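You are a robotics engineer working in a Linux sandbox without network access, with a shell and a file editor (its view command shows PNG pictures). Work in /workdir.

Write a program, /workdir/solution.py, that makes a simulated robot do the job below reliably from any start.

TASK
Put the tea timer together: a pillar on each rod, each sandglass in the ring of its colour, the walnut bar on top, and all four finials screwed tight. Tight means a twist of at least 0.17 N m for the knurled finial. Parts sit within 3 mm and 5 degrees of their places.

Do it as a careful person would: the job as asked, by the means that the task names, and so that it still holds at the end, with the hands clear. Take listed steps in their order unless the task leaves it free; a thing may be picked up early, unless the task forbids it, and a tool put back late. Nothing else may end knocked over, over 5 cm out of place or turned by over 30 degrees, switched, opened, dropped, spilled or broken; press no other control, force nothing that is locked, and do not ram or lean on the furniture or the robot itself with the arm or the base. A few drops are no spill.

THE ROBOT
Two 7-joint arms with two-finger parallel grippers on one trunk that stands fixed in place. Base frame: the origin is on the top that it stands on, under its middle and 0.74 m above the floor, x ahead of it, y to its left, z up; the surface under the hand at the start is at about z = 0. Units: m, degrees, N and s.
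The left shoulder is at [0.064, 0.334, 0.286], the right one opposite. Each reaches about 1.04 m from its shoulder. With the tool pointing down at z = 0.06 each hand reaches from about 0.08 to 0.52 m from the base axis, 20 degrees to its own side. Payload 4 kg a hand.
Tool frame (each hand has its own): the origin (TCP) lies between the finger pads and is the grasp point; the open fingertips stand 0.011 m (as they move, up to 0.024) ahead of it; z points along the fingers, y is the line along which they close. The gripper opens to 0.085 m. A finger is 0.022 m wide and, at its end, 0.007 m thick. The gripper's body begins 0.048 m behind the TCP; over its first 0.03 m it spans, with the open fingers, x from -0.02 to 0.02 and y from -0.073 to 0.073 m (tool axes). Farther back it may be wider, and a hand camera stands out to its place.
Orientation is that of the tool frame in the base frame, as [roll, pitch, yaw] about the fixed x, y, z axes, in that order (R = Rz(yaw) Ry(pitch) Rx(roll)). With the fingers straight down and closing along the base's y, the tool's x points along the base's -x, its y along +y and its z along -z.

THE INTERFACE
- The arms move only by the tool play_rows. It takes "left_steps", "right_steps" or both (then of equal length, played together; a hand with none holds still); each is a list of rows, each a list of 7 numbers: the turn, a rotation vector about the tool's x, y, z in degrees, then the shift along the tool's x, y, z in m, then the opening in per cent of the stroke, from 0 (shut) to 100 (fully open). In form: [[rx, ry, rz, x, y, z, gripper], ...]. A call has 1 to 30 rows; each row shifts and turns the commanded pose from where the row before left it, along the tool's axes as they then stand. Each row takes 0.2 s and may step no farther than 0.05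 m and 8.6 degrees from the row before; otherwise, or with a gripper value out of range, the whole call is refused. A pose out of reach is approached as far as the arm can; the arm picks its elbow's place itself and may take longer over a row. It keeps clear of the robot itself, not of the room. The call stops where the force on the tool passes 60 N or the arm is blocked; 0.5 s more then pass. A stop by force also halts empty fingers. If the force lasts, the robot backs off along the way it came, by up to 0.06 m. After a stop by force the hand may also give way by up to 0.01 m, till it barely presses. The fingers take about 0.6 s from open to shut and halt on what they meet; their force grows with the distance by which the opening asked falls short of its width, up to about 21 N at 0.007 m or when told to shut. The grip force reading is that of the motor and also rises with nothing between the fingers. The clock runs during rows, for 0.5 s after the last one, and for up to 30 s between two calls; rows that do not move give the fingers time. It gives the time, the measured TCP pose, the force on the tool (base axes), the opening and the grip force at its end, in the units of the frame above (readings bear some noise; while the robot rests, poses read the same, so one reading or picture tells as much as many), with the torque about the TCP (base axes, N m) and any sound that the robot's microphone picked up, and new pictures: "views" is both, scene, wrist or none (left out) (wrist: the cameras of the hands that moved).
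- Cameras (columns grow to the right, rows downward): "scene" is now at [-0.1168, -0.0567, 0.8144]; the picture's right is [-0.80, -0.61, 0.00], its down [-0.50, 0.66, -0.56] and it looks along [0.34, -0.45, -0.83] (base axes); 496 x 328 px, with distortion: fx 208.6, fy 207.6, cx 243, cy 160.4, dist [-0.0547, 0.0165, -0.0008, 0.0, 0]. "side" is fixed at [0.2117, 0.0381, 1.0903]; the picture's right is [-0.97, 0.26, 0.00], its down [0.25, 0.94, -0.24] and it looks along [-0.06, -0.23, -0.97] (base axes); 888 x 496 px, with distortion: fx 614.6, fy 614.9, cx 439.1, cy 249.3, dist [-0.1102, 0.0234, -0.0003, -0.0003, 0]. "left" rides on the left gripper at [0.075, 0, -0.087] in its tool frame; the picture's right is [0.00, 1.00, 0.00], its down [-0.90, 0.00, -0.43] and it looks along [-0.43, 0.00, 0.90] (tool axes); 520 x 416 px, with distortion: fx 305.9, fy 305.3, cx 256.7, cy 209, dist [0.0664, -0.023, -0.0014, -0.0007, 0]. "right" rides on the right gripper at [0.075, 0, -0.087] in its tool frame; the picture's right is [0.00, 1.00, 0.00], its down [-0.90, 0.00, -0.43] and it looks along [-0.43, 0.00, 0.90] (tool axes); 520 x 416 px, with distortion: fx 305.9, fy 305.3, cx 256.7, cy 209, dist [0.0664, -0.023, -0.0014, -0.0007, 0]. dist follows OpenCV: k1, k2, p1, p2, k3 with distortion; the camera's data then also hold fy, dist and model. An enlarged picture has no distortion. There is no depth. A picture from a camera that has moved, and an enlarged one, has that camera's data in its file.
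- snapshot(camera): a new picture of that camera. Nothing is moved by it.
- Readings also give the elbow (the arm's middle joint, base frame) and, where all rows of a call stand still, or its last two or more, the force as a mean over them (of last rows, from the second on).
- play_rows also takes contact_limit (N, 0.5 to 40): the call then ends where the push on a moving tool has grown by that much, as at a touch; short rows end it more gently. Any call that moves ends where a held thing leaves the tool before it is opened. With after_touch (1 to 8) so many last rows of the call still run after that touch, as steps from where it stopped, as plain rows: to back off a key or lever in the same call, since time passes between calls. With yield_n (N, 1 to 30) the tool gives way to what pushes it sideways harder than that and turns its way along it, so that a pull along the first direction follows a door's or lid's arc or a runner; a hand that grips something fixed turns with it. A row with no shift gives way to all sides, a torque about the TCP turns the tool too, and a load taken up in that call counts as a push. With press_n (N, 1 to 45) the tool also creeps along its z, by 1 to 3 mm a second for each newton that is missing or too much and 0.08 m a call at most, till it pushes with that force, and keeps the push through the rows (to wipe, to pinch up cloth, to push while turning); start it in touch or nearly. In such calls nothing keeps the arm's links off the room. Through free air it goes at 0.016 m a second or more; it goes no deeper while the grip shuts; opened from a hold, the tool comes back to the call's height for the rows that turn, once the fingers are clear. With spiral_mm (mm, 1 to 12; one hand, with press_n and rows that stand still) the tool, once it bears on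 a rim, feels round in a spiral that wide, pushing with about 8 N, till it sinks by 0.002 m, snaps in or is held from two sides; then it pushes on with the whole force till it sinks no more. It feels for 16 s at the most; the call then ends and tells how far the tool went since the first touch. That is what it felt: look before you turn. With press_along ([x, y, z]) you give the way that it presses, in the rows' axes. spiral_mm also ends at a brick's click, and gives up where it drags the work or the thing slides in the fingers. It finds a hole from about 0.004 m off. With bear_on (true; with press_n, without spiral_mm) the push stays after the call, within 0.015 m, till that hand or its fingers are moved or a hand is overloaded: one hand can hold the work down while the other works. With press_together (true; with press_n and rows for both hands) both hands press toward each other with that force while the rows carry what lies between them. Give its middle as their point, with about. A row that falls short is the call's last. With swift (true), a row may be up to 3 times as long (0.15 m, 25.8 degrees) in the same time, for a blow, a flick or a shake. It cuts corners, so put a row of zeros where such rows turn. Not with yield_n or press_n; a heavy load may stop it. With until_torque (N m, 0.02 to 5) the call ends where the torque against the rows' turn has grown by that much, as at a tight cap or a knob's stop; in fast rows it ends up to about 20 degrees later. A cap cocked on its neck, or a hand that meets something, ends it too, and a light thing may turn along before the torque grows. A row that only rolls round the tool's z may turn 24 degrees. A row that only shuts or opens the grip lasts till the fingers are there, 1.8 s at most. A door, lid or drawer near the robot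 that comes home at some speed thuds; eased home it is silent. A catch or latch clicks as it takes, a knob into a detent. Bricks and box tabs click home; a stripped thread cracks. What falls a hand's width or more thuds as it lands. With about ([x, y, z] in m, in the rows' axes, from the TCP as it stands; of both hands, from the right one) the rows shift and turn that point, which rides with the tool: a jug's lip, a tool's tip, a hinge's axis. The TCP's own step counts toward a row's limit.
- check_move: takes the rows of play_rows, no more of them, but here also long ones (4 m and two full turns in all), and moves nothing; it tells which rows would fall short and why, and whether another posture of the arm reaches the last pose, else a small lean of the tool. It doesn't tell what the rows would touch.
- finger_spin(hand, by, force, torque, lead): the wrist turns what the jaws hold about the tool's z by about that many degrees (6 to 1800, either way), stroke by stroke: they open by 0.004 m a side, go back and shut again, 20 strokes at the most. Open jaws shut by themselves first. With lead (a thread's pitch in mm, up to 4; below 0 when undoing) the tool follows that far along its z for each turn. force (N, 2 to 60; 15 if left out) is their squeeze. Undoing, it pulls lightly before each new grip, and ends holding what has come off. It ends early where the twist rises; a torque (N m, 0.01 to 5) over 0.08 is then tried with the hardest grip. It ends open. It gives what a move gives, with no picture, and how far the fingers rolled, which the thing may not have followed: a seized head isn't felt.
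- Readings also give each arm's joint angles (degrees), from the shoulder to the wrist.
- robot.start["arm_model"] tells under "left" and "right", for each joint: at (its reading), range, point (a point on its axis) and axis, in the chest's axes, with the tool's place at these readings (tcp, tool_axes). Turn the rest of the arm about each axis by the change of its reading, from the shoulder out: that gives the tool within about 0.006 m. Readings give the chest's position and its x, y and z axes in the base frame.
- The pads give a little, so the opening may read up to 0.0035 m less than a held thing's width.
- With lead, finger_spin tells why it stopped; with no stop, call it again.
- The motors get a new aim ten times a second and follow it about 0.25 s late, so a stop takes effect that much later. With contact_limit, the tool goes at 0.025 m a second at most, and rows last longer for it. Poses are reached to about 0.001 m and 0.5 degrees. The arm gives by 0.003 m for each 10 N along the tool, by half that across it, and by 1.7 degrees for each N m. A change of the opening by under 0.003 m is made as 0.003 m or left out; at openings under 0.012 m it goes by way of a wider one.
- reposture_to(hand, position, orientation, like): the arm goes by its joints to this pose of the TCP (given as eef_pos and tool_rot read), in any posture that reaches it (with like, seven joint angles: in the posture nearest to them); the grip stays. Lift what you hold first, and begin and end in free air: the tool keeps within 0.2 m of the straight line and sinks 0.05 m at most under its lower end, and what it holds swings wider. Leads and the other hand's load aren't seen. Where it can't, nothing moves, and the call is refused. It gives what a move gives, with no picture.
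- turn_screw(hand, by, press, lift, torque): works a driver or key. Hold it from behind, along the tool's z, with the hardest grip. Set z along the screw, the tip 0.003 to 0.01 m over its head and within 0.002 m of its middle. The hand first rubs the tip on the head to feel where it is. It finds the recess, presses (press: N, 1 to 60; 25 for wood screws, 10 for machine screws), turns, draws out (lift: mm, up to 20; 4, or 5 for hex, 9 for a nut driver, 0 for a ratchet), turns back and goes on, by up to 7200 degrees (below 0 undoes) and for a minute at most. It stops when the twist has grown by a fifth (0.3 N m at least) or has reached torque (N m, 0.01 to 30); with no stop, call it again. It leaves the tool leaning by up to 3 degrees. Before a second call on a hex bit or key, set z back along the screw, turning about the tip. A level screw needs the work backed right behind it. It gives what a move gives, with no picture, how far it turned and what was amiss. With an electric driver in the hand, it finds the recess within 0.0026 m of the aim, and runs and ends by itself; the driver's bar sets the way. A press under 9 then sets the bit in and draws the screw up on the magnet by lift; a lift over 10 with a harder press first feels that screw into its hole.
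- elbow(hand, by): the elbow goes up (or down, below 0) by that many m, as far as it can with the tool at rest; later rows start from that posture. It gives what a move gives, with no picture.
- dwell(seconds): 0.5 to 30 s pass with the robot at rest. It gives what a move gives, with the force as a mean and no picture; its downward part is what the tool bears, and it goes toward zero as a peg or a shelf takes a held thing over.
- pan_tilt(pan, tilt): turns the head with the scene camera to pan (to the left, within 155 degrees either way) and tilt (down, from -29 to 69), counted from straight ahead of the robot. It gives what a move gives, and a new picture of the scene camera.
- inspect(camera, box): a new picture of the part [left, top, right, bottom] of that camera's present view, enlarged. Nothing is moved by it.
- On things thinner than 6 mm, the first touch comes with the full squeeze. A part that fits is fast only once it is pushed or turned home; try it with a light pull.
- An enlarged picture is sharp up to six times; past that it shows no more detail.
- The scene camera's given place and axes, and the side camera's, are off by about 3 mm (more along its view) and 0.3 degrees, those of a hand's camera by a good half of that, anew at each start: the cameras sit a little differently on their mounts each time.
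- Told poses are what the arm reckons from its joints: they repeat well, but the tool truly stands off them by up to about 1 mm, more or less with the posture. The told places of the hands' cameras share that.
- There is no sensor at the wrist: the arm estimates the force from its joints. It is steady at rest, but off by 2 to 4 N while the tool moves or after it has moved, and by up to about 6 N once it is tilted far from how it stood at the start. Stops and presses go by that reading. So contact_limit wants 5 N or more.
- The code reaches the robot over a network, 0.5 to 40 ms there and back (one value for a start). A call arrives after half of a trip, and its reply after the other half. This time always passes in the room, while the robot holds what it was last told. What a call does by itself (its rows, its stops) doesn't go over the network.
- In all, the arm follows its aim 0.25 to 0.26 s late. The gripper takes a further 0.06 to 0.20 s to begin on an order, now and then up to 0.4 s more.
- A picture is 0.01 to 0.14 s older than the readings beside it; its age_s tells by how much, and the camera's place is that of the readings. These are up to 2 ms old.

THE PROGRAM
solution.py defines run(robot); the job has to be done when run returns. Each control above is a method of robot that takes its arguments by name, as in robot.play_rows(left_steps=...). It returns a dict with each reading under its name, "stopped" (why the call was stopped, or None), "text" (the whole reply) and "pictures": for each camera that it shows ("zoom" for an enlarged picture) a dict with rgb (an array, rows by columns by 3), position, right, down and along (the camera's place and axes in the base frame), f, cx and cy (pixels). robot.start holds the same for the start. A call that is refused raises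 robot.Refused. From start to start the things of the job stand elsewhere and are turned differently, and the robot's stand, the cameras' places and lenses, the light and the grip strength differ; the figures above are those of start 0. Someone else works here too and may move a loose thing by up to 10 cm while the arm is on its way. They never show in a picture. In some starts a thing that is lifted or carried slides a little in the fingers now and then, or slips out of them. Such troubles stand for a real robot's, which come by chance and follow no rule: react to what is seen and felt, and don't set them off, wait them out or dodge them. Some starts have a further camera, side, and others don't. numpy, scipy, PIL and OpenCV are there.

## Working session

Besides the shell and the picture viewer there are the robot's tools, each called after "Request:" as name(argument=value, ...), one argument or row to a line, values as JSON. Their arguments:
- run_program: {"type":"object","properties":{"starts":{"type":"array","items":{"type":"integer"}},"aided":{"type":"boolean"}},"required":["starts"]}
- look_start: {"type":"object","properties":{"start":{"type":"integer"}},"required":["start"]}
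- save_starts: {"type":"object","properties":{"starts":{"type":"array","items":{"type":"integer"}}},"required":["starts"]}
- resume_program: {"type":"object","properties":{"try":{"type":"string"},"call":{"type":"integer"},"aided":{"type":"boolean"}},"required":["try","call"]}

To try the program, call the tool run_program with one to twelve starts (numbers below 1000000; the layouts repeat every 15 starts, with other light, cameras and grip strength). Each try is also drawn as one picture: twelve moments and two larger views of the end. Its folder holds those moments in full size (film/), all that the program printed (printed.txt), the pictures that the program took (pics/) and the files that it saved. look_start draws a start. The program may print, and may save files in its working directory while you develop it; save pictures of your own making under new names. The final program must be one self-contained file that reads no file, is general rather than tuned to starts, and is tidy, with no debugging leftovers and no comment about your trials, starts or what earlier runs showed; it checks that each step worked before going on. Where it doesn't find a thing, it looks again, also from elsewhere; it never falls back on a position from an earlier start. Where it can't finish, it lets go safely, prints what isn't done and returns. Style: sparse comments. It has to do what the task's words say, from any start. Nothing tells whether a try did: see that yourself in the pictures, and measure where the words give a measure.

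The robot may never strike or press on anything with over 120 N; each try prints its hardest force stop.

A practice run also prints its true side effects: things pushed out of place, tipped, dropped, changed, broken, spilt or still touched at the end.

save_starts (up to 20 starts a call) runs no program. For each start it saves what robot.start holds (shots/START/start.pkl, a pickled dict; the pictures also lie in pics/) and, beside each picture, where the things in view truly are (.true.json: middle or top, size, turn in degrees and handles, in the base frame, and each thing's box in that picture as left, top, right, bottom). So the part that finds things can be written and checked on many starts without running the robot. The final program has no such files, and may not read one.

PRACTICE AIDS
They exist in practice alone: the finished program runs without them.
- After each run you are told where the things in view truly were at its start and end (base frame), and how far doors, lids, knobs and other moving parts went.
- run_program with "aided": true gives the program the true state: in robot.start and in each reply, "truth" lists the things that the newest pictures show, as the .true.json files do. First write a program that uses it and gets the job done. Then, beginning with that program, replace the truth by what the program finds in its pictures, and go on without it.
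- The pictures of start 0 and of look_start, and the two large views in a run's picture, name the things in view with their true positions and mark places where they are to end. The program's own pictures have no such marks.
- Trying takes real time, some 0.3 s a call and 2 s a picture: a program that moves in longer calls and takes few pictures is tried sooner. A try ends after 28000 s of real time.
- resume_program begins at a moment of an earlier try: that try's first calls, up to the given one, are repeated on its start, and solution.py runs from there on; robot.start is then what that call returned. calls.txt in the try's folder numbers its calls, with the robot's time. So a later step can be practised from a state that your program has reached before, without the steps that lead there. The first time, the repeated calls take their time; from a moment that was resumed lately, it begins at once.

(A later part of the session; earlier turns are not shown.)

```bash
cd /workdir && cat b.sh ed.py && wc -l src/*.py tail.py && cat src/a_base.py src/b_arm.py
```

```text
#!/bin/bash
# b.sh [final|noside]
cd /workdir
if [ "$1" = final ]; then cat src/*.py > solution.py; else cat src/*.py tail.py > solution.py; fi
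[ "$1" = noside ] && echo "NO_SIDE = True" >> solution.py
[ -n "$2" ] && cat $2 >> solution.py
python3 -m py_compile solution.py && wc -l solution.py
def sub(f,a,b):
    f='/workdir/'+(f if '/' in f or f.endswith('.py') else {'a':'src/a_base.py','b':'src/b_arm.py','c':'src/c_plan.py','d':'src/d_drive.py','e':'src/e_sight.py','f':'src/f_eyes.py','g':'src/g_job.py'}[f])
    s=open(f).read(); assert s.count(a)==1,(f,a,s.count(a)); open(f,'w').write(s.replace(a,b))
def span(f,a,b,new):
    """replace from the start of a up to (not including) b"""
    f='/workdir/'+(f if '/' in f or f.endswith('.py') else {'a':'src/a_base.py','b':'src/b_arm.py','c':'src/c_plan.py','d':'src/d_drive.py','e':'src/e_sight.py','f':'src/f_eyes.py','g':'src/g_job.py'}[f])
    s=open(f).read(); assert s.count(a)==1,(f,a,s.count(a)); i=s.index(a); j=s.index(b,i+1) if b else len(s); open(f,'w').write(s[:i]+new+s[j:])
  134 src/a_base.py
  145 src/b_arm.py
  281 src/c_plan.py
  207 src/d_drive.py
  336 src/e_sight.py
  284 src/f_eyes.py
  318 src/g_job.py
  112 tail.py
 1817 total
"""Assembles the tea timer: pillars, sandglasses, top bar and finials, by sight and touch."""
from contextlib import suppress
from dataclasses import dataclass, replace
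from functools import cache
from itertools import combinations, islice

import cv2
import numpy as np
from scipy import ndimage
from scipy.optimize import linear_sum_assignment
from scipy.spatial import KDTree
from scipy.spatial.transform import Rotation

UP = np.array([0.0, 0.0, 1.0])

# The parts' measures in m. A part's frame lies in the middle of its foot, with z along its axis.
SLAB = (0.230, 0.080, 0.024)
RODS = (-0.090, -0.030, 0.030, 0.090)
ROD_TIP = 0.134
RINGS = {"green": -0.060, "yellow": 0.0, "red": 0.060}
RING_RADIUS, RING_BORE, SEAT_DEPTH = 0.0204, 0.0153, 0.006
HOLDER = (0.240, 0.060, 0.032)
SOCKETS, SOCKET_FLOOR = (-0.087, -0.029, 0.029, 0.087), 0.012
BAR, BAR_HOLE, BAR_REST = (0.222, 0.044, 0.013), 0.00375, 0.014
WIDTH = {"pillar": 0.016, "glass": 0.028, "bar": BAR[1], "finial": 0.0254}
HEIGHT = {"pillar": 0.086, "glass": 0.095, "bar": BAR[2], "finial": 0.026}
CAP, DRUM, BORE = 0.014, 0.012, 0.0036
BAR_SEAT = SLAB[2] + HEIGHT["pillar"]
FINIAL_SEAT = BAR_SEAT + BAR[2]
THREAD_START, PITCH = 0.1285, 0.001

STROKE = 0.085
TORQUES = (0.22, 0.28)
CARRY_LEVEL = 0.158


class Trouble(Exception):
    """A step did not work out."""


def unit(v):
    return v / np.maximum(np.linalg.norm(v, axis=-1, keepdims=True), 1e-12)


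def wrap(angle, period=2 * np.pi):
    return (angle + period / 2) % period - period / 2


def ramp(value, low, high):
    return np.clip((value - low) / (high - low), 0, 1)


def turn(axis, angle):
    """Rotation matrices about x, y or z (0, 1, 2) for any array of angles."""
    angle = np.asarray(angle, float)
    i, j = (axis + 1) % 3, (axis + 2) % 3
    rot = np.zeros(angle.shape + (3, 3))
    rot[..., axis, axis] = 1
    rot[..., i, i] = rot[..., j, j] = np.cos(angle)
    rot[..., j, i] = np.sin(angle)
    rot[..., i, j] = -np.sin(angle)
    return rot


def spokes(count):
    """Level directions all around, and the directions across them."""
    angles = np.linspace(0, 2 * np.pi, count, endpoint=False)
    return turn(2, angles)[:, :, 0], turn(2, angles)[:, :, 1]


def frame(origin=(0, 0, 0), rot=np.eye(3)):
    origin = np.asarray(origin, float)
    pose = np.zeros(np.broadcast_shapes(origin.shape[:-1], rot.shape[:-2]) + (4, 4))
    pose[..., :3, :3], pose[..., :3, 3], pose[..., 3, 3] = rot, origin, 1
    return pose


def inverse(pose):
    rot = np.swapaxes(pose[..., :3, :3], -1, -2)
    return frame(-(rot @ pose[..., :3, 3:])[..., 0], rot)


def apply(pose, points):
    return np.asarray(points, float) @ np.swapaxes(pose[..., :3, :3], -1, -2) + (
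        pose[..., None, :3, 3] if np.ndim(points) > 1 else pose[..., :3, 3])


def shifted(pose, by):
    return frame(pose[..., :3, 3] + by, pose[..., :3, :3])


def nudge(step):
    """The pose change for a shift and a rotation vector."""
    return frame(step[:3], Rotation.from_rotvec(step[3:6]).as_matrix())


def heading(pose):
    return np.arctan2(pose[1, 0], pose[0, 0])


def tool_axes(yaw, lean=0.0):
    """Fingers down, the camera's side toward yaw, and the wrist leaning that way by lean."""
    return turn(2, yaw) @ turn(1, lean) @ turn(0, np.pi)


def fingertips(gap):
    """How far the fingertips stand ahead of the TCP."""
    return -0.0327 + 0.0571 * np.sqrt(1 - (gap / 0.1142 - 0.085) ** 2)


@dataclass(eq=False)
class Thing:
    kind: str
    pose: np.ndarray
    colour: str = ""
    score: float = 0.0
    seen: float = 0.0
    support: "Thing | None" = None

    @property
    def at(self):
        return self.pose[:3, 3]

    @property
    def middle(self):
        return self.at + self.pose[:3, 2] * HEIGHT.get(self.kind, 0) / 2

    @property
    def upright(self):
        return self.pose[2, 2] > 0.9

    @property
    def name(self):
        return {"glass": self.colour + " sandglass", "bar": "walnut bar"}.get(self.kind, self.kind)


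# ---------------------------------------------------------------- bodies and kinematics

def box(pose, size, foot=0.0):
    return inverse(pose @ frame((0, 0, foot + size[2] / 2))), np.array(size) / 2


def cylinder(pose, radius, height, foot=0.0):
    return inverse(pose @ frame((0, 0, foot + height / 2))), np.array([radius, height / 2])


def solids_of(thing):
    pose = thing.pose
    if thing.kind == "base":
        return [box(pose, SLAB)] + [cylinder(pose @ frame((x, 0, 0)), 0.003, ROD_TIP) for x in RODS]
    if thing.kind == "holder":
        return [box(pose, HOLDER)]
    if thing.kind == "rest":
        return [box(pose @ frame((x, 0, 0)), (0.016, 0.08, BAR_REST)) for x in (-0.077, 0.077)] + [
            box(pose, (0.17, 0.016, BAR_REST))]
    if thing.kind == "bar":
        return [box(pose, BAR)]
    radius, height = WIDTH[thing.kind] / 2, HEIGHT[thing.kind]
    if thing.kind == "glass":
        return [cylinder(pose, radius, CAP, foot) for foot in (0, height - CAP)] + [cylinder(pose, 0.012, height)]
    if thing.kind == "finial":
        return [cylinder(pose, radius, DRUM), cylinder(pose, 0.0074, height - 0.002)]
    return [cylinder(pose, radius, height)]


def solid_distance(solid, points):
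    into, half = solid
    local = points @ into[:3, :3].T + into[:3, 3]
    if len(half) == 2:
        local = np.stack([np.hypot(local[..., 0], local[..., 1]), local[..., 2]], -1)
    out = np.abs(local) - half
    return np.linalg.norm(np.maximum(out, 0), axis=-1) + np.minimum(out.max(-1), 0)


def balls_along(start, end, radius, count):
    points = np.linspace(start, end, count, axis=-2)
    return np.concatenate([points, np.full(points.shape[:-1] + (1,), radius)], -1)


def moved_balls(pose, balls):
    points = apply(pose, balls[:, :3])
    return np.concatenate([points, np.broadcast_to(balls[:, 3:], points.shape[:-1] + (1,))], -1)


def ball_distance(balls, others):
    """The least gap between each set of balls and one other set."""
    a, b = balls[..., :3], others[:, :3]
    square = (a * a).sum(-1)[..., None] - 2 * a @ b.T + (b * b).sum(-1)
    return (np.sqrt(np.maximum(square, 0)) - others[:, 3] - balls[..., 3:]).min((-1, -2))


def hand_balls(gap):
    """The gripper, its camera and the wrist as balls (x, y, z, radius) in the tool frame."""
    tip, balls = fingertips(gap), []
    for side in (-1, 1):
        balls += [(x, side * (gap / 2 + 0.004), tip - z, 0.0045)
                  for x in (-0.007, 0.007) for z in (0.004, 0.012, 0.021)]
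        balls += [(0, side * (gap / 2 + 0.012), tip - z, 0.013) for z in (0.034, 0.050)]
        balls += [(0, side * (0.042 + gap * 0.13), -0.066, 0.021), (0, side * 0.02, -0.068, 0.020),
                  (0, side * 0.025, -0.105, 0.038)]
    balls += [(0.078, 0, -0.097, 0.027), (0.05, 0, -0.125, 0.02), (0.045, 0, -0.172, 0.04),
              (0, 0, -0.15, 0.044), (0, 0, -0.205, 0.042), (0, 0, -0.26, 0.042)]
    return np.array(balls)


def load_balls(kind):
    radius, height = WIDTH[kind] / 2, HEIGHT[kind]
    if kind == "bar":
        return np.concatenate([balls_along((-0.104, y, 0.0065), (0.104, y, 0.0065), 0.008, 13)
                               for y in (-0.015, 0.015)])
    return balls_along((0, 0, radius), (0, 0, height - radius), radius, 1 if kind == "finial" else 6)


TRUNK_SOLIDS = [cylinder(frame(), 0.052, 0.05), box(frame((-0.022, 0, 0)), (0.184, 0.058, 0.07), 0.035)]
MAST = np.concatenate([balls_along((0, 0, 0.10), (-0.15, 0, 0.73), 0.024, 24),
                       [(-0.16, 0, 0.82, 0.11)]])


class Arm:
    """Kinematics with the elbow upright over the line from the shoulder to the wrist."""

    def __init__(self, name, start):
        self.name = name
        model = start["arm_model"][name]
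        points, axes = np.array(model["point"]), unit(np.array(model["axis"]))
        zero, stretched, directions = frame(), [], []
        for point, axis, angle in zip(points, axes, np.radians(model["at"])):
            stretched.append(apply(zero, point))
            directions.append(zero[:3, :3] @ axis)
            rot = Rotation.from_rotvec(-angle * axis).as_matrix()
            zero = zero @ frame(point - rot @ point, rot)
        heights = [stretched[i][2] for i in (1, 3, 5)] + [apply(zero, model["tcp"])[2]]
        self.upper, self.fore, self.hand = np.diff(heights)
        self.shoulder = np.array(start["chest position"]) + [*stretched[0][:2], heights[0]]
        self.signs = np.sign([d[1 if i % 2 else 2] for i, d in enumerate(directions)])
        self.limits = np.sort(np.radians(model["range"]) * self.signs[:, None], axis=1)
        self.column = balls_along(self.shoulder * [1, 1, 0], self.shoulder, 0.051, 13)
        self.raised = balls_along(self.shoulder, self.shoulder + self.upper * UP, 0.054, 8)

    def joints(self, reading):
        return np.radians(reading[self.name + "_joint angles"]) * self.signs

    def solve(self, poses):
        """Joint angles for tool poses, and how far they stay from their limits."""
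        wrist = poses[..., :3, 3] - self.hand * poses[..., :3, 2] - self.shoulder
        out = np.hypot(wrist[..., 0], wrist[..., 1])
        bend = (out ** 2 + wrist[..., 2] ** 2 - self.upper ** 2 - self.fore ** 2) / (2 * self.upper * self.fore)
        q = np.zeros(poses.shape[:-2] + (7,))
        q[..., 0] = np.arctan2(wrist[..., 1], wrist[..., 0])
        q[..., 3] = np.arccos(np.clip(bend, -1, 1))
        q[..., 1] = np.arctan2(out, wrist[..., 2]) - np.arctan2(
            self.fore * np.sin(q[..., 3]), self.upper + self.fore * np.cos(q[..., 3]))
        rest = turn(1, -q[..., 1] - q[..., 3]) @ turn(2, -q[..., 0]) @ poses[..., :3, :3] @ turn(2, np.pi)
        q[..., 4] = wrap(np.arctan2(rest[..., 1, 2], rest[..., 0, 2]), np.pi)
        rest = turn(2, -q[..., 4]) @ rest
        q[..., 5] = np.arctan2(rest[..., 0, 2], rest[..., 2, 2])
        q[..., 6] = np.arctan2(rest[..., 1, 0], rest[..., 1, 1])
        return q, self.slack(q)

    def slack(self, q):
        room = np.minimum(q - self.limits[:, 0], self.limits[:, 1] - q)
        room[..., 6] -= np.radians(15)
        return np.minimum(room.min(-1), (q[..., 3] - np.radians(16)) / 2)

    def forward(self, q):
        """The elbow's and wrist's places and the tool's pose."""
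        rot = turn(2, q[..., 0]) @ turn(1, q[..., 1])
        elbow = self.shoulder + self.upper * rot[..., 2]
        rot = rot @ turn(2, q[..., 2]) @ turn(1, q[..., 3])
        wrist = elbow + self.fore * rot[..., 2]
        rot = rot @ turn(2, q[..., 4]) @ turn(1, q[..., 5]) @ turn(2, q[..., 6] + np.pi)
        return elbow, wrist, frame(wrist + self.hand * rot[..., 2], rot)

    def body(self, q, hand):
        """Balls of the upper arm, the forearm and the hand."""
        elbow, wrist, tool = self.forward(q)
        shoulder = np.broadcast_to(self.shoulder, elbow.shape)
        return (balls_along(shoulder, elbow, 0.054, 10), balls_along(elbow, wrist, 0.05, 8),
                moved_balls(tool, hand))
```

```bash
cd /workdir && cat src/c_plan.py
```

```text
# ---------------------------------------------------------------- planning

YAWS = np.radians(np.arange(0, 360, 15))
LEANS = np.radians([0, -10, 10, -20, 20, -30, 30, -40, 40, -50, 50, -60])
PAD_DEPTH = {"pillar": 0.013, "glass": 0.007, "bar": 0.001, "finial": 0.020}
ARM_GAP = 0.026


def open_gap(kind):
    return WIDTH[kind] + (0.022 if kind == "bar" else 0.018)


def shortfall(value, wanted):
    """A cost that grows as a margin shrinks, and is endless where there is none."""
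    return np.where(value > 0, np.maximum(1 - value / wanted, 0) ** 2, np.inf)


def lowest(balls):
    return (balls[..., 2] - balls[..., 3]).min(-1)


def sweep(postures):
    """The postures passed on joint moves through the given ones."""
    return np.concatenate([np.linspace(a, b, 2 + int(np.abs(b - a)[:6].max() / 0.04 + abs(b[6] - a[6]) / 0.2))
                           for a, b in zip(postures, postures[1:])])


@dataclass
class Stop:
    """Tool poses from the free air above the things down to a grasp or a set-down."""
    poses: np.ndarray
    cost: float


@dataclass
class Transfer:
    arm: Arm
    grasp: np.ndarray
    pick: Stop
    cost: float


class Space:
    """What the arms must keep clear of: the robot, the things and whatever lies beyond them."""

    def __init__(self, arms, start):
        self.arms = arms
        self.things, self.refused = [], []
        self.clutter = KDTree(np.zeros((0, 3)))
        self.known = [MAST] + [arm.column + [0, 0, 0, 0.02] for arm in arms]
        self.known += [np.concatenate(arm.body(arm.joints(start), hand_balls(STROKE))) for arm in arms]
        self.random = np.random.default_rng(0)
        self.widen([])

    def widen(self, things):
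        """The arms stay over the ground that they and the job's things are known to take up."""
        self.known += [np.array([(*thing.middle, 0.13)]) for thing in things]
        balls = np.concatenate(self.known)
        self.normals = spokes(32)[0][:, :2].T
        self.bounds = (balls[:, :2] @ self.normals + balls[:, 3:]).max(0) + 0.02

    def other(self, arm):
        return self.arms[1 - self.arms.index(arm)]

    def solids(self, without=()):
        return [solid for thing in self.things if thing not in without for solid in solids_of(thing)]

    @staticmethod
    def thing_gap(balls, solids):
        gap = np.ones(balls.shape[:-2])
        low, high = balls[..., :3].reshape(-1, 3).min(0), balls[..., :3].reshape(-1, 3).max(0)
        for solid in solids:
            middle = -solid[0][:3, 3] @ solid[0][:3, :3]
            if np.linalg.norm(middle - np.clip(middle, low, high)) < np.linalg.norm(solid[1]) + 0.07:
                gap = np.minimum(gap, (solid_distance(solid, balls[..., :3]) - balls[..., 3]).min(-1))
        return gap

    def clutter_gap(self, balls):
        return (self.clutter.query(balls[..., :3], distance_upper_bound=0.15)[0] - balls[..., 3] - 0.012).min(-1, initial=1)

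    def fixture_gap(self, balls):
        posts = np.concatenate([MAST] + [arm.column for arm in self.arms])
        return np.minimum(ball_distance(balls, posts), self.thing_gap(balls, TRUNK_SOLIDS))

    def robot_gap(self, arm, q, hand):
        """The room left toward the bounds and toward the gaps that the robot keeps to itself."""
        upper, fore, hand = arm.body(q, hand)
        whole = np.concatenate([upper[..., 2:, :], fore, hand], -2)
        own = np.linalg.norm(hand[..., :, None, :3] - upper[..., None, 1:7, :3], axis=-1)
        return np.min([ball_distance(whole, MAST) - 0.008,
                       ball_distance(whole, self.other(arm).column) - 0.021,
                       ball_distance(hand, arm.column) - 0.013,
                       self.thing_gap(hand, TRUNK_SOLIDS),
                       (own - hand[..., 3:] - upper[..., None, 1:7, 3]).min((-1, -2)) - 0.005,
                       (self.bounds - whole[..., :2] @ self.normals - whole[..., 3:]).min((-1, -2))], 0)

    def pose_cost(self, arm, poses, gap, solids):
        """The cost of each row of tool poses."""
        q, slack = arm.solve(poses)
        cost = 3 * shortfall(slack.min(-1) - np.radians(1), np.radians(7))
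        cost[np.abs(np.diff(q, axis=-2)).max((-1, -2), initial=0) > np.radians(50)] = np.inf
        for other, pose in self.refused:
            cost[(other is arm) & (np.abs(poses - pose).max((-1, -2)) < 0.03).any(-1)] = np.inf
        live = np.isfinite(cost)
        if not live.any():
            return cost
        q, hand = q[live], hand_balls(gap)
        balls = moved_balls(poses[live], hand)
        room = np.minimum(self.thing_gap(balls, solids), lowest(balls[..., hand[:, 3] > 0.015, :]))
        extra = 6 * shortfall(room.min(-1) - 0.001, 0.014)
        extra += 5 * shortfall(self.robot_gap(arm, q, hand).min(-1) - 0.001, 0.022)
        extra += 12 * shortfall(np.maximum(self.clutter_gap(balls).min(-1) + 0.01, 1e-3), 0.035)
        extra += 2 * shortfall(np.abs(q[..., 5]).min(-1) + 1e-3, np.radians(25))
        extra += 3 * ramp(ball_distance(np.concatenate(arm.body(q, hand), -2), self.other(arm).raised).min(-1), 0.05, -0.03)
        cost[live] += extra + 0.3 * ramp(q[..., 1], 0.4, 1.4).max(-1) + 0.15 * (q[..., 6] ** 2).max(-1) / np.pi
        return cost

    def stops(self, arm, kind, tools, grasp, solids, straight):
        """The ways down to tool poses: upright over the last stretch, else along the tool's axis."""
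        load = moved_balls(grasp, load_balls(kind))
        hand = np.concatenate([hand_balls(open_gap(kind)), load])
        rise = np.maximum(CARRY_LEVEL - lowest(moved_balls(tools, hand)), 0.02)[:, None] * [1, 0.7, 0.4, 0.22, 0]
        back = tools[:, None, :3, 2] / np.minimum(tools[:, None, 2:3, 2], -0.6) * [1, 1, 0]
        ways, costs = [], []
        for slant in (0.0, 0.6):
            poses = shifted(tools[:, None], rise[..., None] * UP + slant * np.maximum(rise - straight, 0)[..., None] * back)
            cost = self.pose_cost(arm, poses, open_gap(kind), solids) + slant
            gaps = self.fixture_gap(moved_balls(poses, load))
            cost += 3 * shortfall(gaps.min(-1) + np.maximum(0.003 - gaps[:, -1], 0), 0.01)
            if slant:
                gaps = self.thing_gap(moved_balls(poses, load), solids)
                cost += 3 * shortfall(np.where(rise > straight, gaps, 1).min(-1) - 0.006, 0.02)
            ways.append(poses)
            costs.append(cost)
        best = np.argmin(costs, 0)
        return sorted((Stop(ways[k][i], costs[k][i]) for i, k in enumerate(best) if np.isfinite(costs[k][i])),
                      key=lambda stop: stop.cost)

    @staticmethod
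    def spins(kind, pose):
        """The poses of a thing that look the same as this one and can be gripped level."""
        if kind == "bar":
            return pose @ frame(rot=turn(2, np.array([0, np.pi])))
        if pose[2, 2] > 0.9:
            return frame(apply(pose, HEIGHT[kind] * UP) - HEIGHT[kind] * UP, turn(2, YAWS))
        across = unit(np.cross(UP, pose[:3, 2]))
        level = frame(pose[:3, 3], np.stack([np.cross(across, pose[:3, 2]), across, pose[:3, 2]], 1))
        ends = [level] + [level @ frame((0, 0, HEIGHT[kind]), turn(1, np.pi))] * (kind == "pillar")
        return np.array([end @ frame(rot=turn(2, angle)) for end in ends for angle in (0, np.pi)])

    @staticmethod
    def grasp(kind, spin, lean, along):
        """The thing's pose in the tool frame for one way of gripping it."""
        axes, tip = tool_axes(0, lean), fingertips(WIDTH[kind])
        pads = np.array([along, 0, HEIGHT[kind] - PAD_DEPTH[kind]])
        tool = spin @ frame(pads - axes[:, 2] * (tip - 0.019), axes)
        corners = apply(tool, [(x, 0, tip) for x in (-0.011, 0.011)])
        floor = max(lowest(moved_balls(spin, load_balls(kind))) - 0.008 * (kind == "bar"), 0)
        lift = floor + 0.0018 - corners[:, 2].min()
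        if lift > 0:
            share = 0.5 + 0.5 * min(abs(tool[2, 0]) / 0.85, 1)
            low = corners[np.argsort(corners[:, 2])].T @ [share, 1 - share]
            tool = shifted(tool, (apply(spin, pads) - low) * [1, 1, 0] + lift * UP)
        return inverse(tool) @ spin

    def picks(self, arm, thing, lean, along):
        """Pairs of a grasp and the best way to take the thing with it."""
        spins, solids = self.spins(thing.kind, thing.pose), self.solids([thing])
        straight = 0.04 if thing.kind == "pillar" else 0.02
        for group in [spins] if thing.upright else spins[:, None]:
            grasp = self.grasp(thing.kind, group[0], lean, along)
            tools = group @ inverse(grasp)
            if tools[0, 2, 2] < -0.48:
                yield from ((grasp, stop) for stop in self.stops(arm, thing.kind, tools, grasp, solids, straight)[:1])

    def places(self, arm, thing, grasp, goal):
        """The ways to set a held thing down at the goal."""
        tools = self.spins(thing.kind, goal) @ inverse(grasp)
        return self.stops(arm, thing.kind, tools, grasp, self.solids([thing]), 1.0)

    def transfers(self, thing, goals, limit=np.inf):
        """For each goal, the cheapest way to bring the thing there in one grip, or None."""
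        best, bars = [None] * len(goals), np.full(len(goals), limit)
        for lean in LEANS:
            for along in (0.0, -0.02, 0.02) if thing.kind == "bar" else (0.0,):
                price = 0.3 * (lean != 0) + 25 * abs(along) + (lean / np.radians(25 if thing.upright else 45)) ** 2
                for arm in self.arms:
                    for grasp, pick in self.picks(arm, thing, lean, along) if price < bars.max(initial=0) else []:
                        for i in np.flatnonzero(price + pick.cost < bars):
                            for place in self.places(arm, thing, grasp, goals[i])[:1]:
                                cost = price + pick.cost + place.cost
                                if cost < bars[i]:
                                    best[i], bars[i] = Transfer(arm, grasp, pick, cost), cost
        return best

    @staticmethod
    def rolls(arm, points, angles):
        """Upright tool poses at the points, with the wrist's last joint at each of the angles."""
        out = points - arm.shoulder
        return frame(points[..., None, :], tool_axes(np.arctan2(out[..., 1], out[..., 0])[..., None] - angles))

    def wrenches(self, arm, finial):
        """The way down to a finial on its rod, and the angle through which the hand can turn it at a time."""
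        grasp, step = self.grasp("finial", frame(), 0.0, 0.0), np.radians(10)
        tools = self.rolls(arm, finial.at + inverse(grasp)[:3, 3], np.arange(-12, 13) * step)
        solids = self.solids([finial] + [thing for thing in self.things if thing.kind == "bar"])
        costs = self.pose_cost(arm, shifted(tools[:, None], [0.05 * UP, -0.005 * UP]), open_gap("finial"), solids)
        spans = [(costs[i:i + n + 1].max() + 30 / n, i, n) for n in range(5, 17) for i in range(len(costs) - n)]
        cost, first, count = min(spans)
        return Stop(shifted(tools[first], [0.05 * UP, 0 * UP]), cost), count * step

    def lookouts(self, arm, point, mount):
        """Tool poses, the best first, from which the hand's camera has the point before it."""
        leans, reaches = np.radians([0, -17, 20, -35, 35, -55]), np.array([0.3, 0.37, 0.46])
        yaw, lean, reach = [values.ravel() for values in np.meshgrid(YAWS[::2], leans, reaches)]
        axes = tool_axes(yaw, lean)
        ahead = apply(mount, reach[:, None] * unit(np.array([0, -0.15, 1])))
        poses = frame(point - (axes @ ahead[..., None])[..., 0], axes)
        sights = balls_along((poses @ mount)[:, :3, 3], np.broadcast_to(point, (len(poses), 3)), 0.01, 12)
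        costs = self.pose_cost(arm, poses[:, None], STROKE, self.solids()) + 4 * reach + lean ** 2
        costs += 3 * (self.fixture_gap(sights[:, :-1]) < 0)
        costs[lowest(moved_balls(poses, hand_balls(STROKE))) < CARRY_LEVEL] = np.inf
        return [Stop(poses[i:i + 1], costs[i]) for i in np.argsort(costs) if np.isfinite(costs[i])]

    def margins(self, arm, q, hand, solids, others):
        """For each posture, the room toward the robot, the things, the other arm and the ground."""
        body = arm.body(q, hand)
        return np.stack([self.robot_gap(arm, q, hand),
                         np.minimum(self.thing_gap(body[2], solids), self.clutter_gap(body[2])) - 0.005,
                         ball_distance(np.concatenate(body, -2)[..., 1:, :], others) - ARM_GAP,
                         lowest(body[2]) - CARRY_LEVEL + 0.025], -1)

    def route(self, arm, start, end, hand, solids, others):
        """Postures that lead from start to end with room to spare, or None."""
        ends = np.array([start, end])
        at_ends = self.margins(arm, ends, hand, solids, others) - 0.002
        if at_ends[1, 2] < -0.007:
            return None

        def clear(q, wanted):
            away = np.abs(q[:, None] - ends)[..., :6].max(-1)
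            needed = np.minimum((at_ends + 0.08 * away[..., None]).min(1), wanted)
            return (self.margins(arm, q, hand, solids, others) >= needed).all(-1)

        def linked(a, b, wanted):
            q = sweep([a, b])
            return clear(q[::4], wanted).all() and clear(q, wanted).all()

        spread = np.array([0.3, 0.3, 0, 0.35, 0.12, 0.3, 0.9]) * np.linspace(0.15, 1.8, 700)[:, None]
        for wanted in (0.012, 0.002):
            if linked(start, end, wanted):
                return [start, end]
            vias = start + self.random.uniform(size=(700, 1)) * (end - start) + self.random.normal(size=(700, 7)) * spread
            vias = vias[(arm.slack(vias) > 0.02) & (arm.forward(vias)[2][:, 2, 2] < -0.45)]
            trees = [[[start]], [[end]]]
            for via in vias[clear(vias, wanted)][:110]:
                branches = []
                for tree in trees:
                    nearest = sorted(tree[1:], key=lambda branch: np.abs(branch[-1] - via).sum())[:2]
                    branch = next((b for b in tree[:1] + nearest if linked(b[-1], via, wanted)), None)
                    if branch:
                        branches.append(branch)
                        tree.append(branch + [via])
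                if len(branches) == 2:
                    return branches[0] + [via] + branches[1][::-1]
        return None

    def parkings(self, arm, now, hand, avoid, spare):
        """Postures that leave room for the balls to avoid, and if possible for the spare ones; the best first."""
        shapes = np.radians([(12, 92, 76), (0, 100, 80), (-15, 105, 90), (28, 70, 82), (-28, 110, 98)])
        q = np.array([(yaw, a, 0, b, 0, c, roll) for yaw in np.radians(np.arange(-130, 131, 10))
                      for a, b, c in shapes for roll in (np.clip(now[6], -2.3, 2.3), 0.0)])
        room = self.robot_gap(arm, q, hand)
        q, room = q[room > 0.003], room[room > 0.003]
        bodies = np.concatenate(arm.body(q, hand), -2)[:, 2:]
        cost = 2 * shortfall(room, 0.04) + 0.3 * np.abs(q - now).max(-1)
        cost += 8 * shortfall(np.array([ball_distance(body, avoid) for body in bodies]) - ARM_GAP, 0.06)
        cost += 4 * ramp(np.array([ball_distance(body, spare) for body in bodies]), 0.07, -0.07)
        return [q[i] for i in np.argsort(cost)[:5] if np.isfinite(cost[i])]
```

```bash
cd /workdir && cat src/d_drive.py
```

```text
# ---------------------------------------------------------------- driving the robot

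class Dropped(Trouble):
    """The held thing has left the fingers."""

    def __init__(self, thing):
        super().__init__(f"the {thing.name} slipped out of the fingers")
        self.thing = thing


class Blocked(Trouble):
    """The arm cannot take the planned way."""


class Driver:
    """Moves the arms and keeps track of what they were told and what they hold."""

    def __init__(self, robot, space):
        self.robot, self.space, self.reading = robot, space, robot.start
        self.aim = {arm: self.tool(arm) for arm in space.arms}
        self.opening = {arm: 100.0 for arm in space.arms}
        self.held = {}

    def call(self, control, **arguments):
        try:
            reply = getattr(self.robot, control)(**arguments)
        except self.robot.Refused as refusal:
            raise Blocked(f"{control} was refused: {refusal}") from None
        if "left_eef_pos" in reply:
            self.reading = reply
        return reply

    def tool(self, arm):
        rot = Rotation.from_euler("xyz", self.reading[arm.name + "_tool_rot"], degrees=True)
        return frame(self.reading[arm.name + "_eef_pos"], rot.as_matrix())

    def gap(self, arm):
        return self.reading[arm.name + "_finger_gap"]

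    def hand(self, arm):
        balls = hand_balls(self.gap(arm))
        if arm in self.held:
            thing, grasp = self.held[arm]
            balls = np.concatenate([balls, moved_balls(grasp, load_balls(thing.kind))])
        return balls

    def balls(self, arm):
        return np.concatenate(arm.body(arm.joints(self.reading), self.hand(arm)))

    def check_hold(self, arm):
        if arm in self.held:
            thing, grasp = self.held[arm]
            thing.pose = self.tool(arm) @ grasp
            if self.gap(arm) < 0.008:
                raise Dropped(self.held.pop(arm)[0])

    def steps(self, arm, poses, pace):
        """Rows that lead through the poses, and the pose that each of them ends at."""
        rows, ends, at = [], [], self.aim[arm]
        for pose in poses:
            spin = Rotation.from_matrix(at[:3, :3].T @ pose[:3, :3]).as_rotvec()
            way = pose[:3, 3] - at[:3, 3]
            count = int(max(np.linalg.norm(way) / pace, np.linalg.norm(spin) / 0.1)) + 1
            for _ in range(count):
                step = np.r_[at[:3, :3].T @ way, spin] / count
                rows.append([*np.degrees(step[3:]).tolist(), *step[:3].tolist(), self.opening[arm]])
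                at = at @ nudge(step)
                ends.append(at)
        return rows, ends

    def can_follow(self, arm, poses):
        rows = self.steps(arm, poses, 0.045)[0][:30]
        return "short" not in self.call("check_move", **{arm.name + "_steps": rows})["text"]

    def follow(self, arm, poses, pace=0.025, touch=None):
        """Moves in straight lines through the poses; tells whether it got to the last unhindered."""
        rows, ends = self.steps(arm, poses, pace)
        options = {"contact_limit": touch} if touch else {}
        for first in range(0, len(rows), 30):
            reply = self.call("play_rows", **{arm.name + "_steps": rows[first:first + 30]}, **options)
            trail = np.array([self.aim[arm]] + ends[first:first + 30])
            self.aim[arm] = trail[-1]
            if reply["stopped"]:
                self.aim[arm] = nearest_on(trail, self.tool(arm))
            self.check_hold(arm)
            if reply["stopped"]:
                return False
        return True

    def glide(self, arm, poses):
        """Moves gently through what should be free air."""
        if not self.follow(arm, poses, 0.01, touch=12):
            self.space.refused.append((arm, poses[0]))
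            raise Trouble(f"the {arm.name} hand met something on its way")

    def miss(self, arm, pose):
        return pose[:3, 3] - self.tool(arm)[:3, 3]

    def settle(self, arm, pose, within=0.0004):
        """Trims the aim until the tool stands at the pose; returns the trim."""
        for _ in range(3):
            miss = self.miss(arm, pose)
            if np.hypot(*miss[:2]) < within:
                break
            self.follow(arm, [shifted(self.aim[arm], 0.7 * np.clip(miss, -0.003, 0.003))])
        return self.aim[arm][:3, 3] - pose[:3, 3]

    def grip(self, arm, gap):
        self.opening[arm] = float(np.clip(100 * gap / STROKE, 0, 100))
        self.call("play_rows", **{arm.name + "_steps": [[0, 0, 0, 0, 0, 0, self.opening[arm]]]})

    def release(self, arm, gap):
        self.held.pop(arm, None)
        self.grip(arm, gap)

    def feel_in(self, arm):
        """Feels round for the hole under the held thing."""
        self.call("play_rows", **{arm.name + "_steps": [[0] * 7] * 3}, press_n=8, spiral_mm=3,
                  press_along=(-self.aim[arm][2, :3]).tolist())
        self.aim[arm] = self.tool(arm)
        self.check_hold(arm)

    def twist(self, arm, angle, torque):
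        """One clockwise stroke on a threaded part; gives the angle turned and whether the torque was reached."""
        reply = self.call("finger_spin", hand=arm.name, by=np.degrees(angle), lead=1000 * PITCH, torque=torque)
        self.aim[arm], self.opening[arm] = self.tool(arm), 100 * self.gap(arm) / STROKE
        return np.radians(reply["fingers rolled"]), "torque" in (reply["stopped"] or "")

    def roll_back(self, arm, pose):
        """Rolls the open hand back anticlockwise to the pose."""
        angle = (heading(pose) - heading(self.aim[arm]) + 0.5) % (2 * np.pi) - 0.5
        count = int(abs(angle) / 0.4) + 1
        self.call("play_rows", **{arm.name + "_steps": [[0, 0, -np.degrees(angle) / count, 0, 0, 0, self.opening[arm]]] * count})
        self.aim[arm] = self.aim[arm] @ frame(rot=turn(2, -angle))
        self.follow(arm, [pose])
        self.settle(arm, pose)

    def rise(self, arm):
        """Takes the hand and its load straight up out of the things."""
        balls = moved_balls(self.aim[arm], self.hand(arm))
        up = CARRY_LEVEL - lowest(balls)
        if up > 0.01:
            self.follow(arm, [shifted(self.aim[arm], up * UP)], touch=15)

    def repose(self, arm, q, pose=None):
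        pose = arm.forward(q)[2] if pose is None else pose
        angles = Rotation.from_matrix(pose[:3, :3]).as_euler("xyz", degrees=True)
        reply = self.call("reposture_to", hand=arm.name, position=pose[:3, 3].tolist(),
                          orientation=angles.tolist(), like=np.degrees(q * arm.signs).tolist())
        self.aim[arm] = self.tool(arm) if reply["stopped"] else pose
        self.check_hold(arm)
        if reply["stopped"]:
            raise Blocked(reply["stopped"])

    def way_to(self, arm, q):
        space = self.space
        solids = space.solids([self.held[arm][0]] if arm in self.held else [])
        return space.route(arm, arm.joints(self.reading), q, self.hand(arm), solids, self.balls(space.other(arm)))

    def go(self, arm, path, pose=None):
        """Goes through the postures in legs short enough for the tool to keep near a straight line."""
        postures = [q for a, b in zip(path, path[1:]) for q in np.linspace(a, b, 2 + int(np.abs(b - a)[:6].max()))[1:]]
        for q in postures[:-1]:
            self.repose(arm, q)
        self.repose(arm, postures[-1], pose)

    def park(self, arm, avoid, spare):
        avoid = np.concatenate([avoid, self.balls(self.space.other(arm))])
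        for q in self.space.parkings(arm, arm.joints(self.reading), self.hand(arm), avoid, spare):
            path = self.way_to(arm, q)
            if path:
                self.go(arm, path)
                return True
        return False

    def bulk(self, arm, postures):
        return np.concatenate(arm.body(np.array(postures), self.hand(arm)), -2).reshape(-1, 4)

    def make_room(self, arm, poses, anyway=False):
        """Has the other arm make way if it stands near the way through these poses."""
        other, stations = self.space.other(arm), arm.solve(poses)[0]
        avoid, spare = self.bulk(arm, stations), self.bulk(arm, sweep([arm.joints(self.reading), *stations])[::3])
        if anyway or ball_distance(self.balls(other)[2:], spare) < ARM_GAP + 0.025:
            if not self.park(other, avoid, spare):
                self.park(arm, other.column, other.column + [0.15, 0, 0.1, 0.3])
                self.park(other, avoid, spare)

    def travel(self, arm, poses):
        """Goes through the free air to the first pose, with room for the rest."""
        q = arm.solve(poses[0])[0]
        for anyway in (False, True):
            self.make_room(arm, poses, anyway)
            path = self.way_to(arm, q)
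            if path:
                return self.go(arm, path, poses[0])
        raise Blocked(f"the {arm.name} arm has no clear way")


def nearest_on(trail, pose):
    """The pose on a trail of poses that lies nearest to the given one."""
    starts, ways = trail[:-1, :3, 3], np.diff(trail[:, :3, 3], axis=0)
    shares = np.clip(((pose[:3, 3] - starts) * ways).sum(1) / np.maximum((ways ** 2).sum(1), 1e-12), 0, 1)
    points = starts + shares[:, None] * ways
    k = np.linalg.norm(points - pose[:3, 3], axis=1).argmin()
    return frame(points[k], trail[k + int(shares[k] > 0.5), :3, :3])
```

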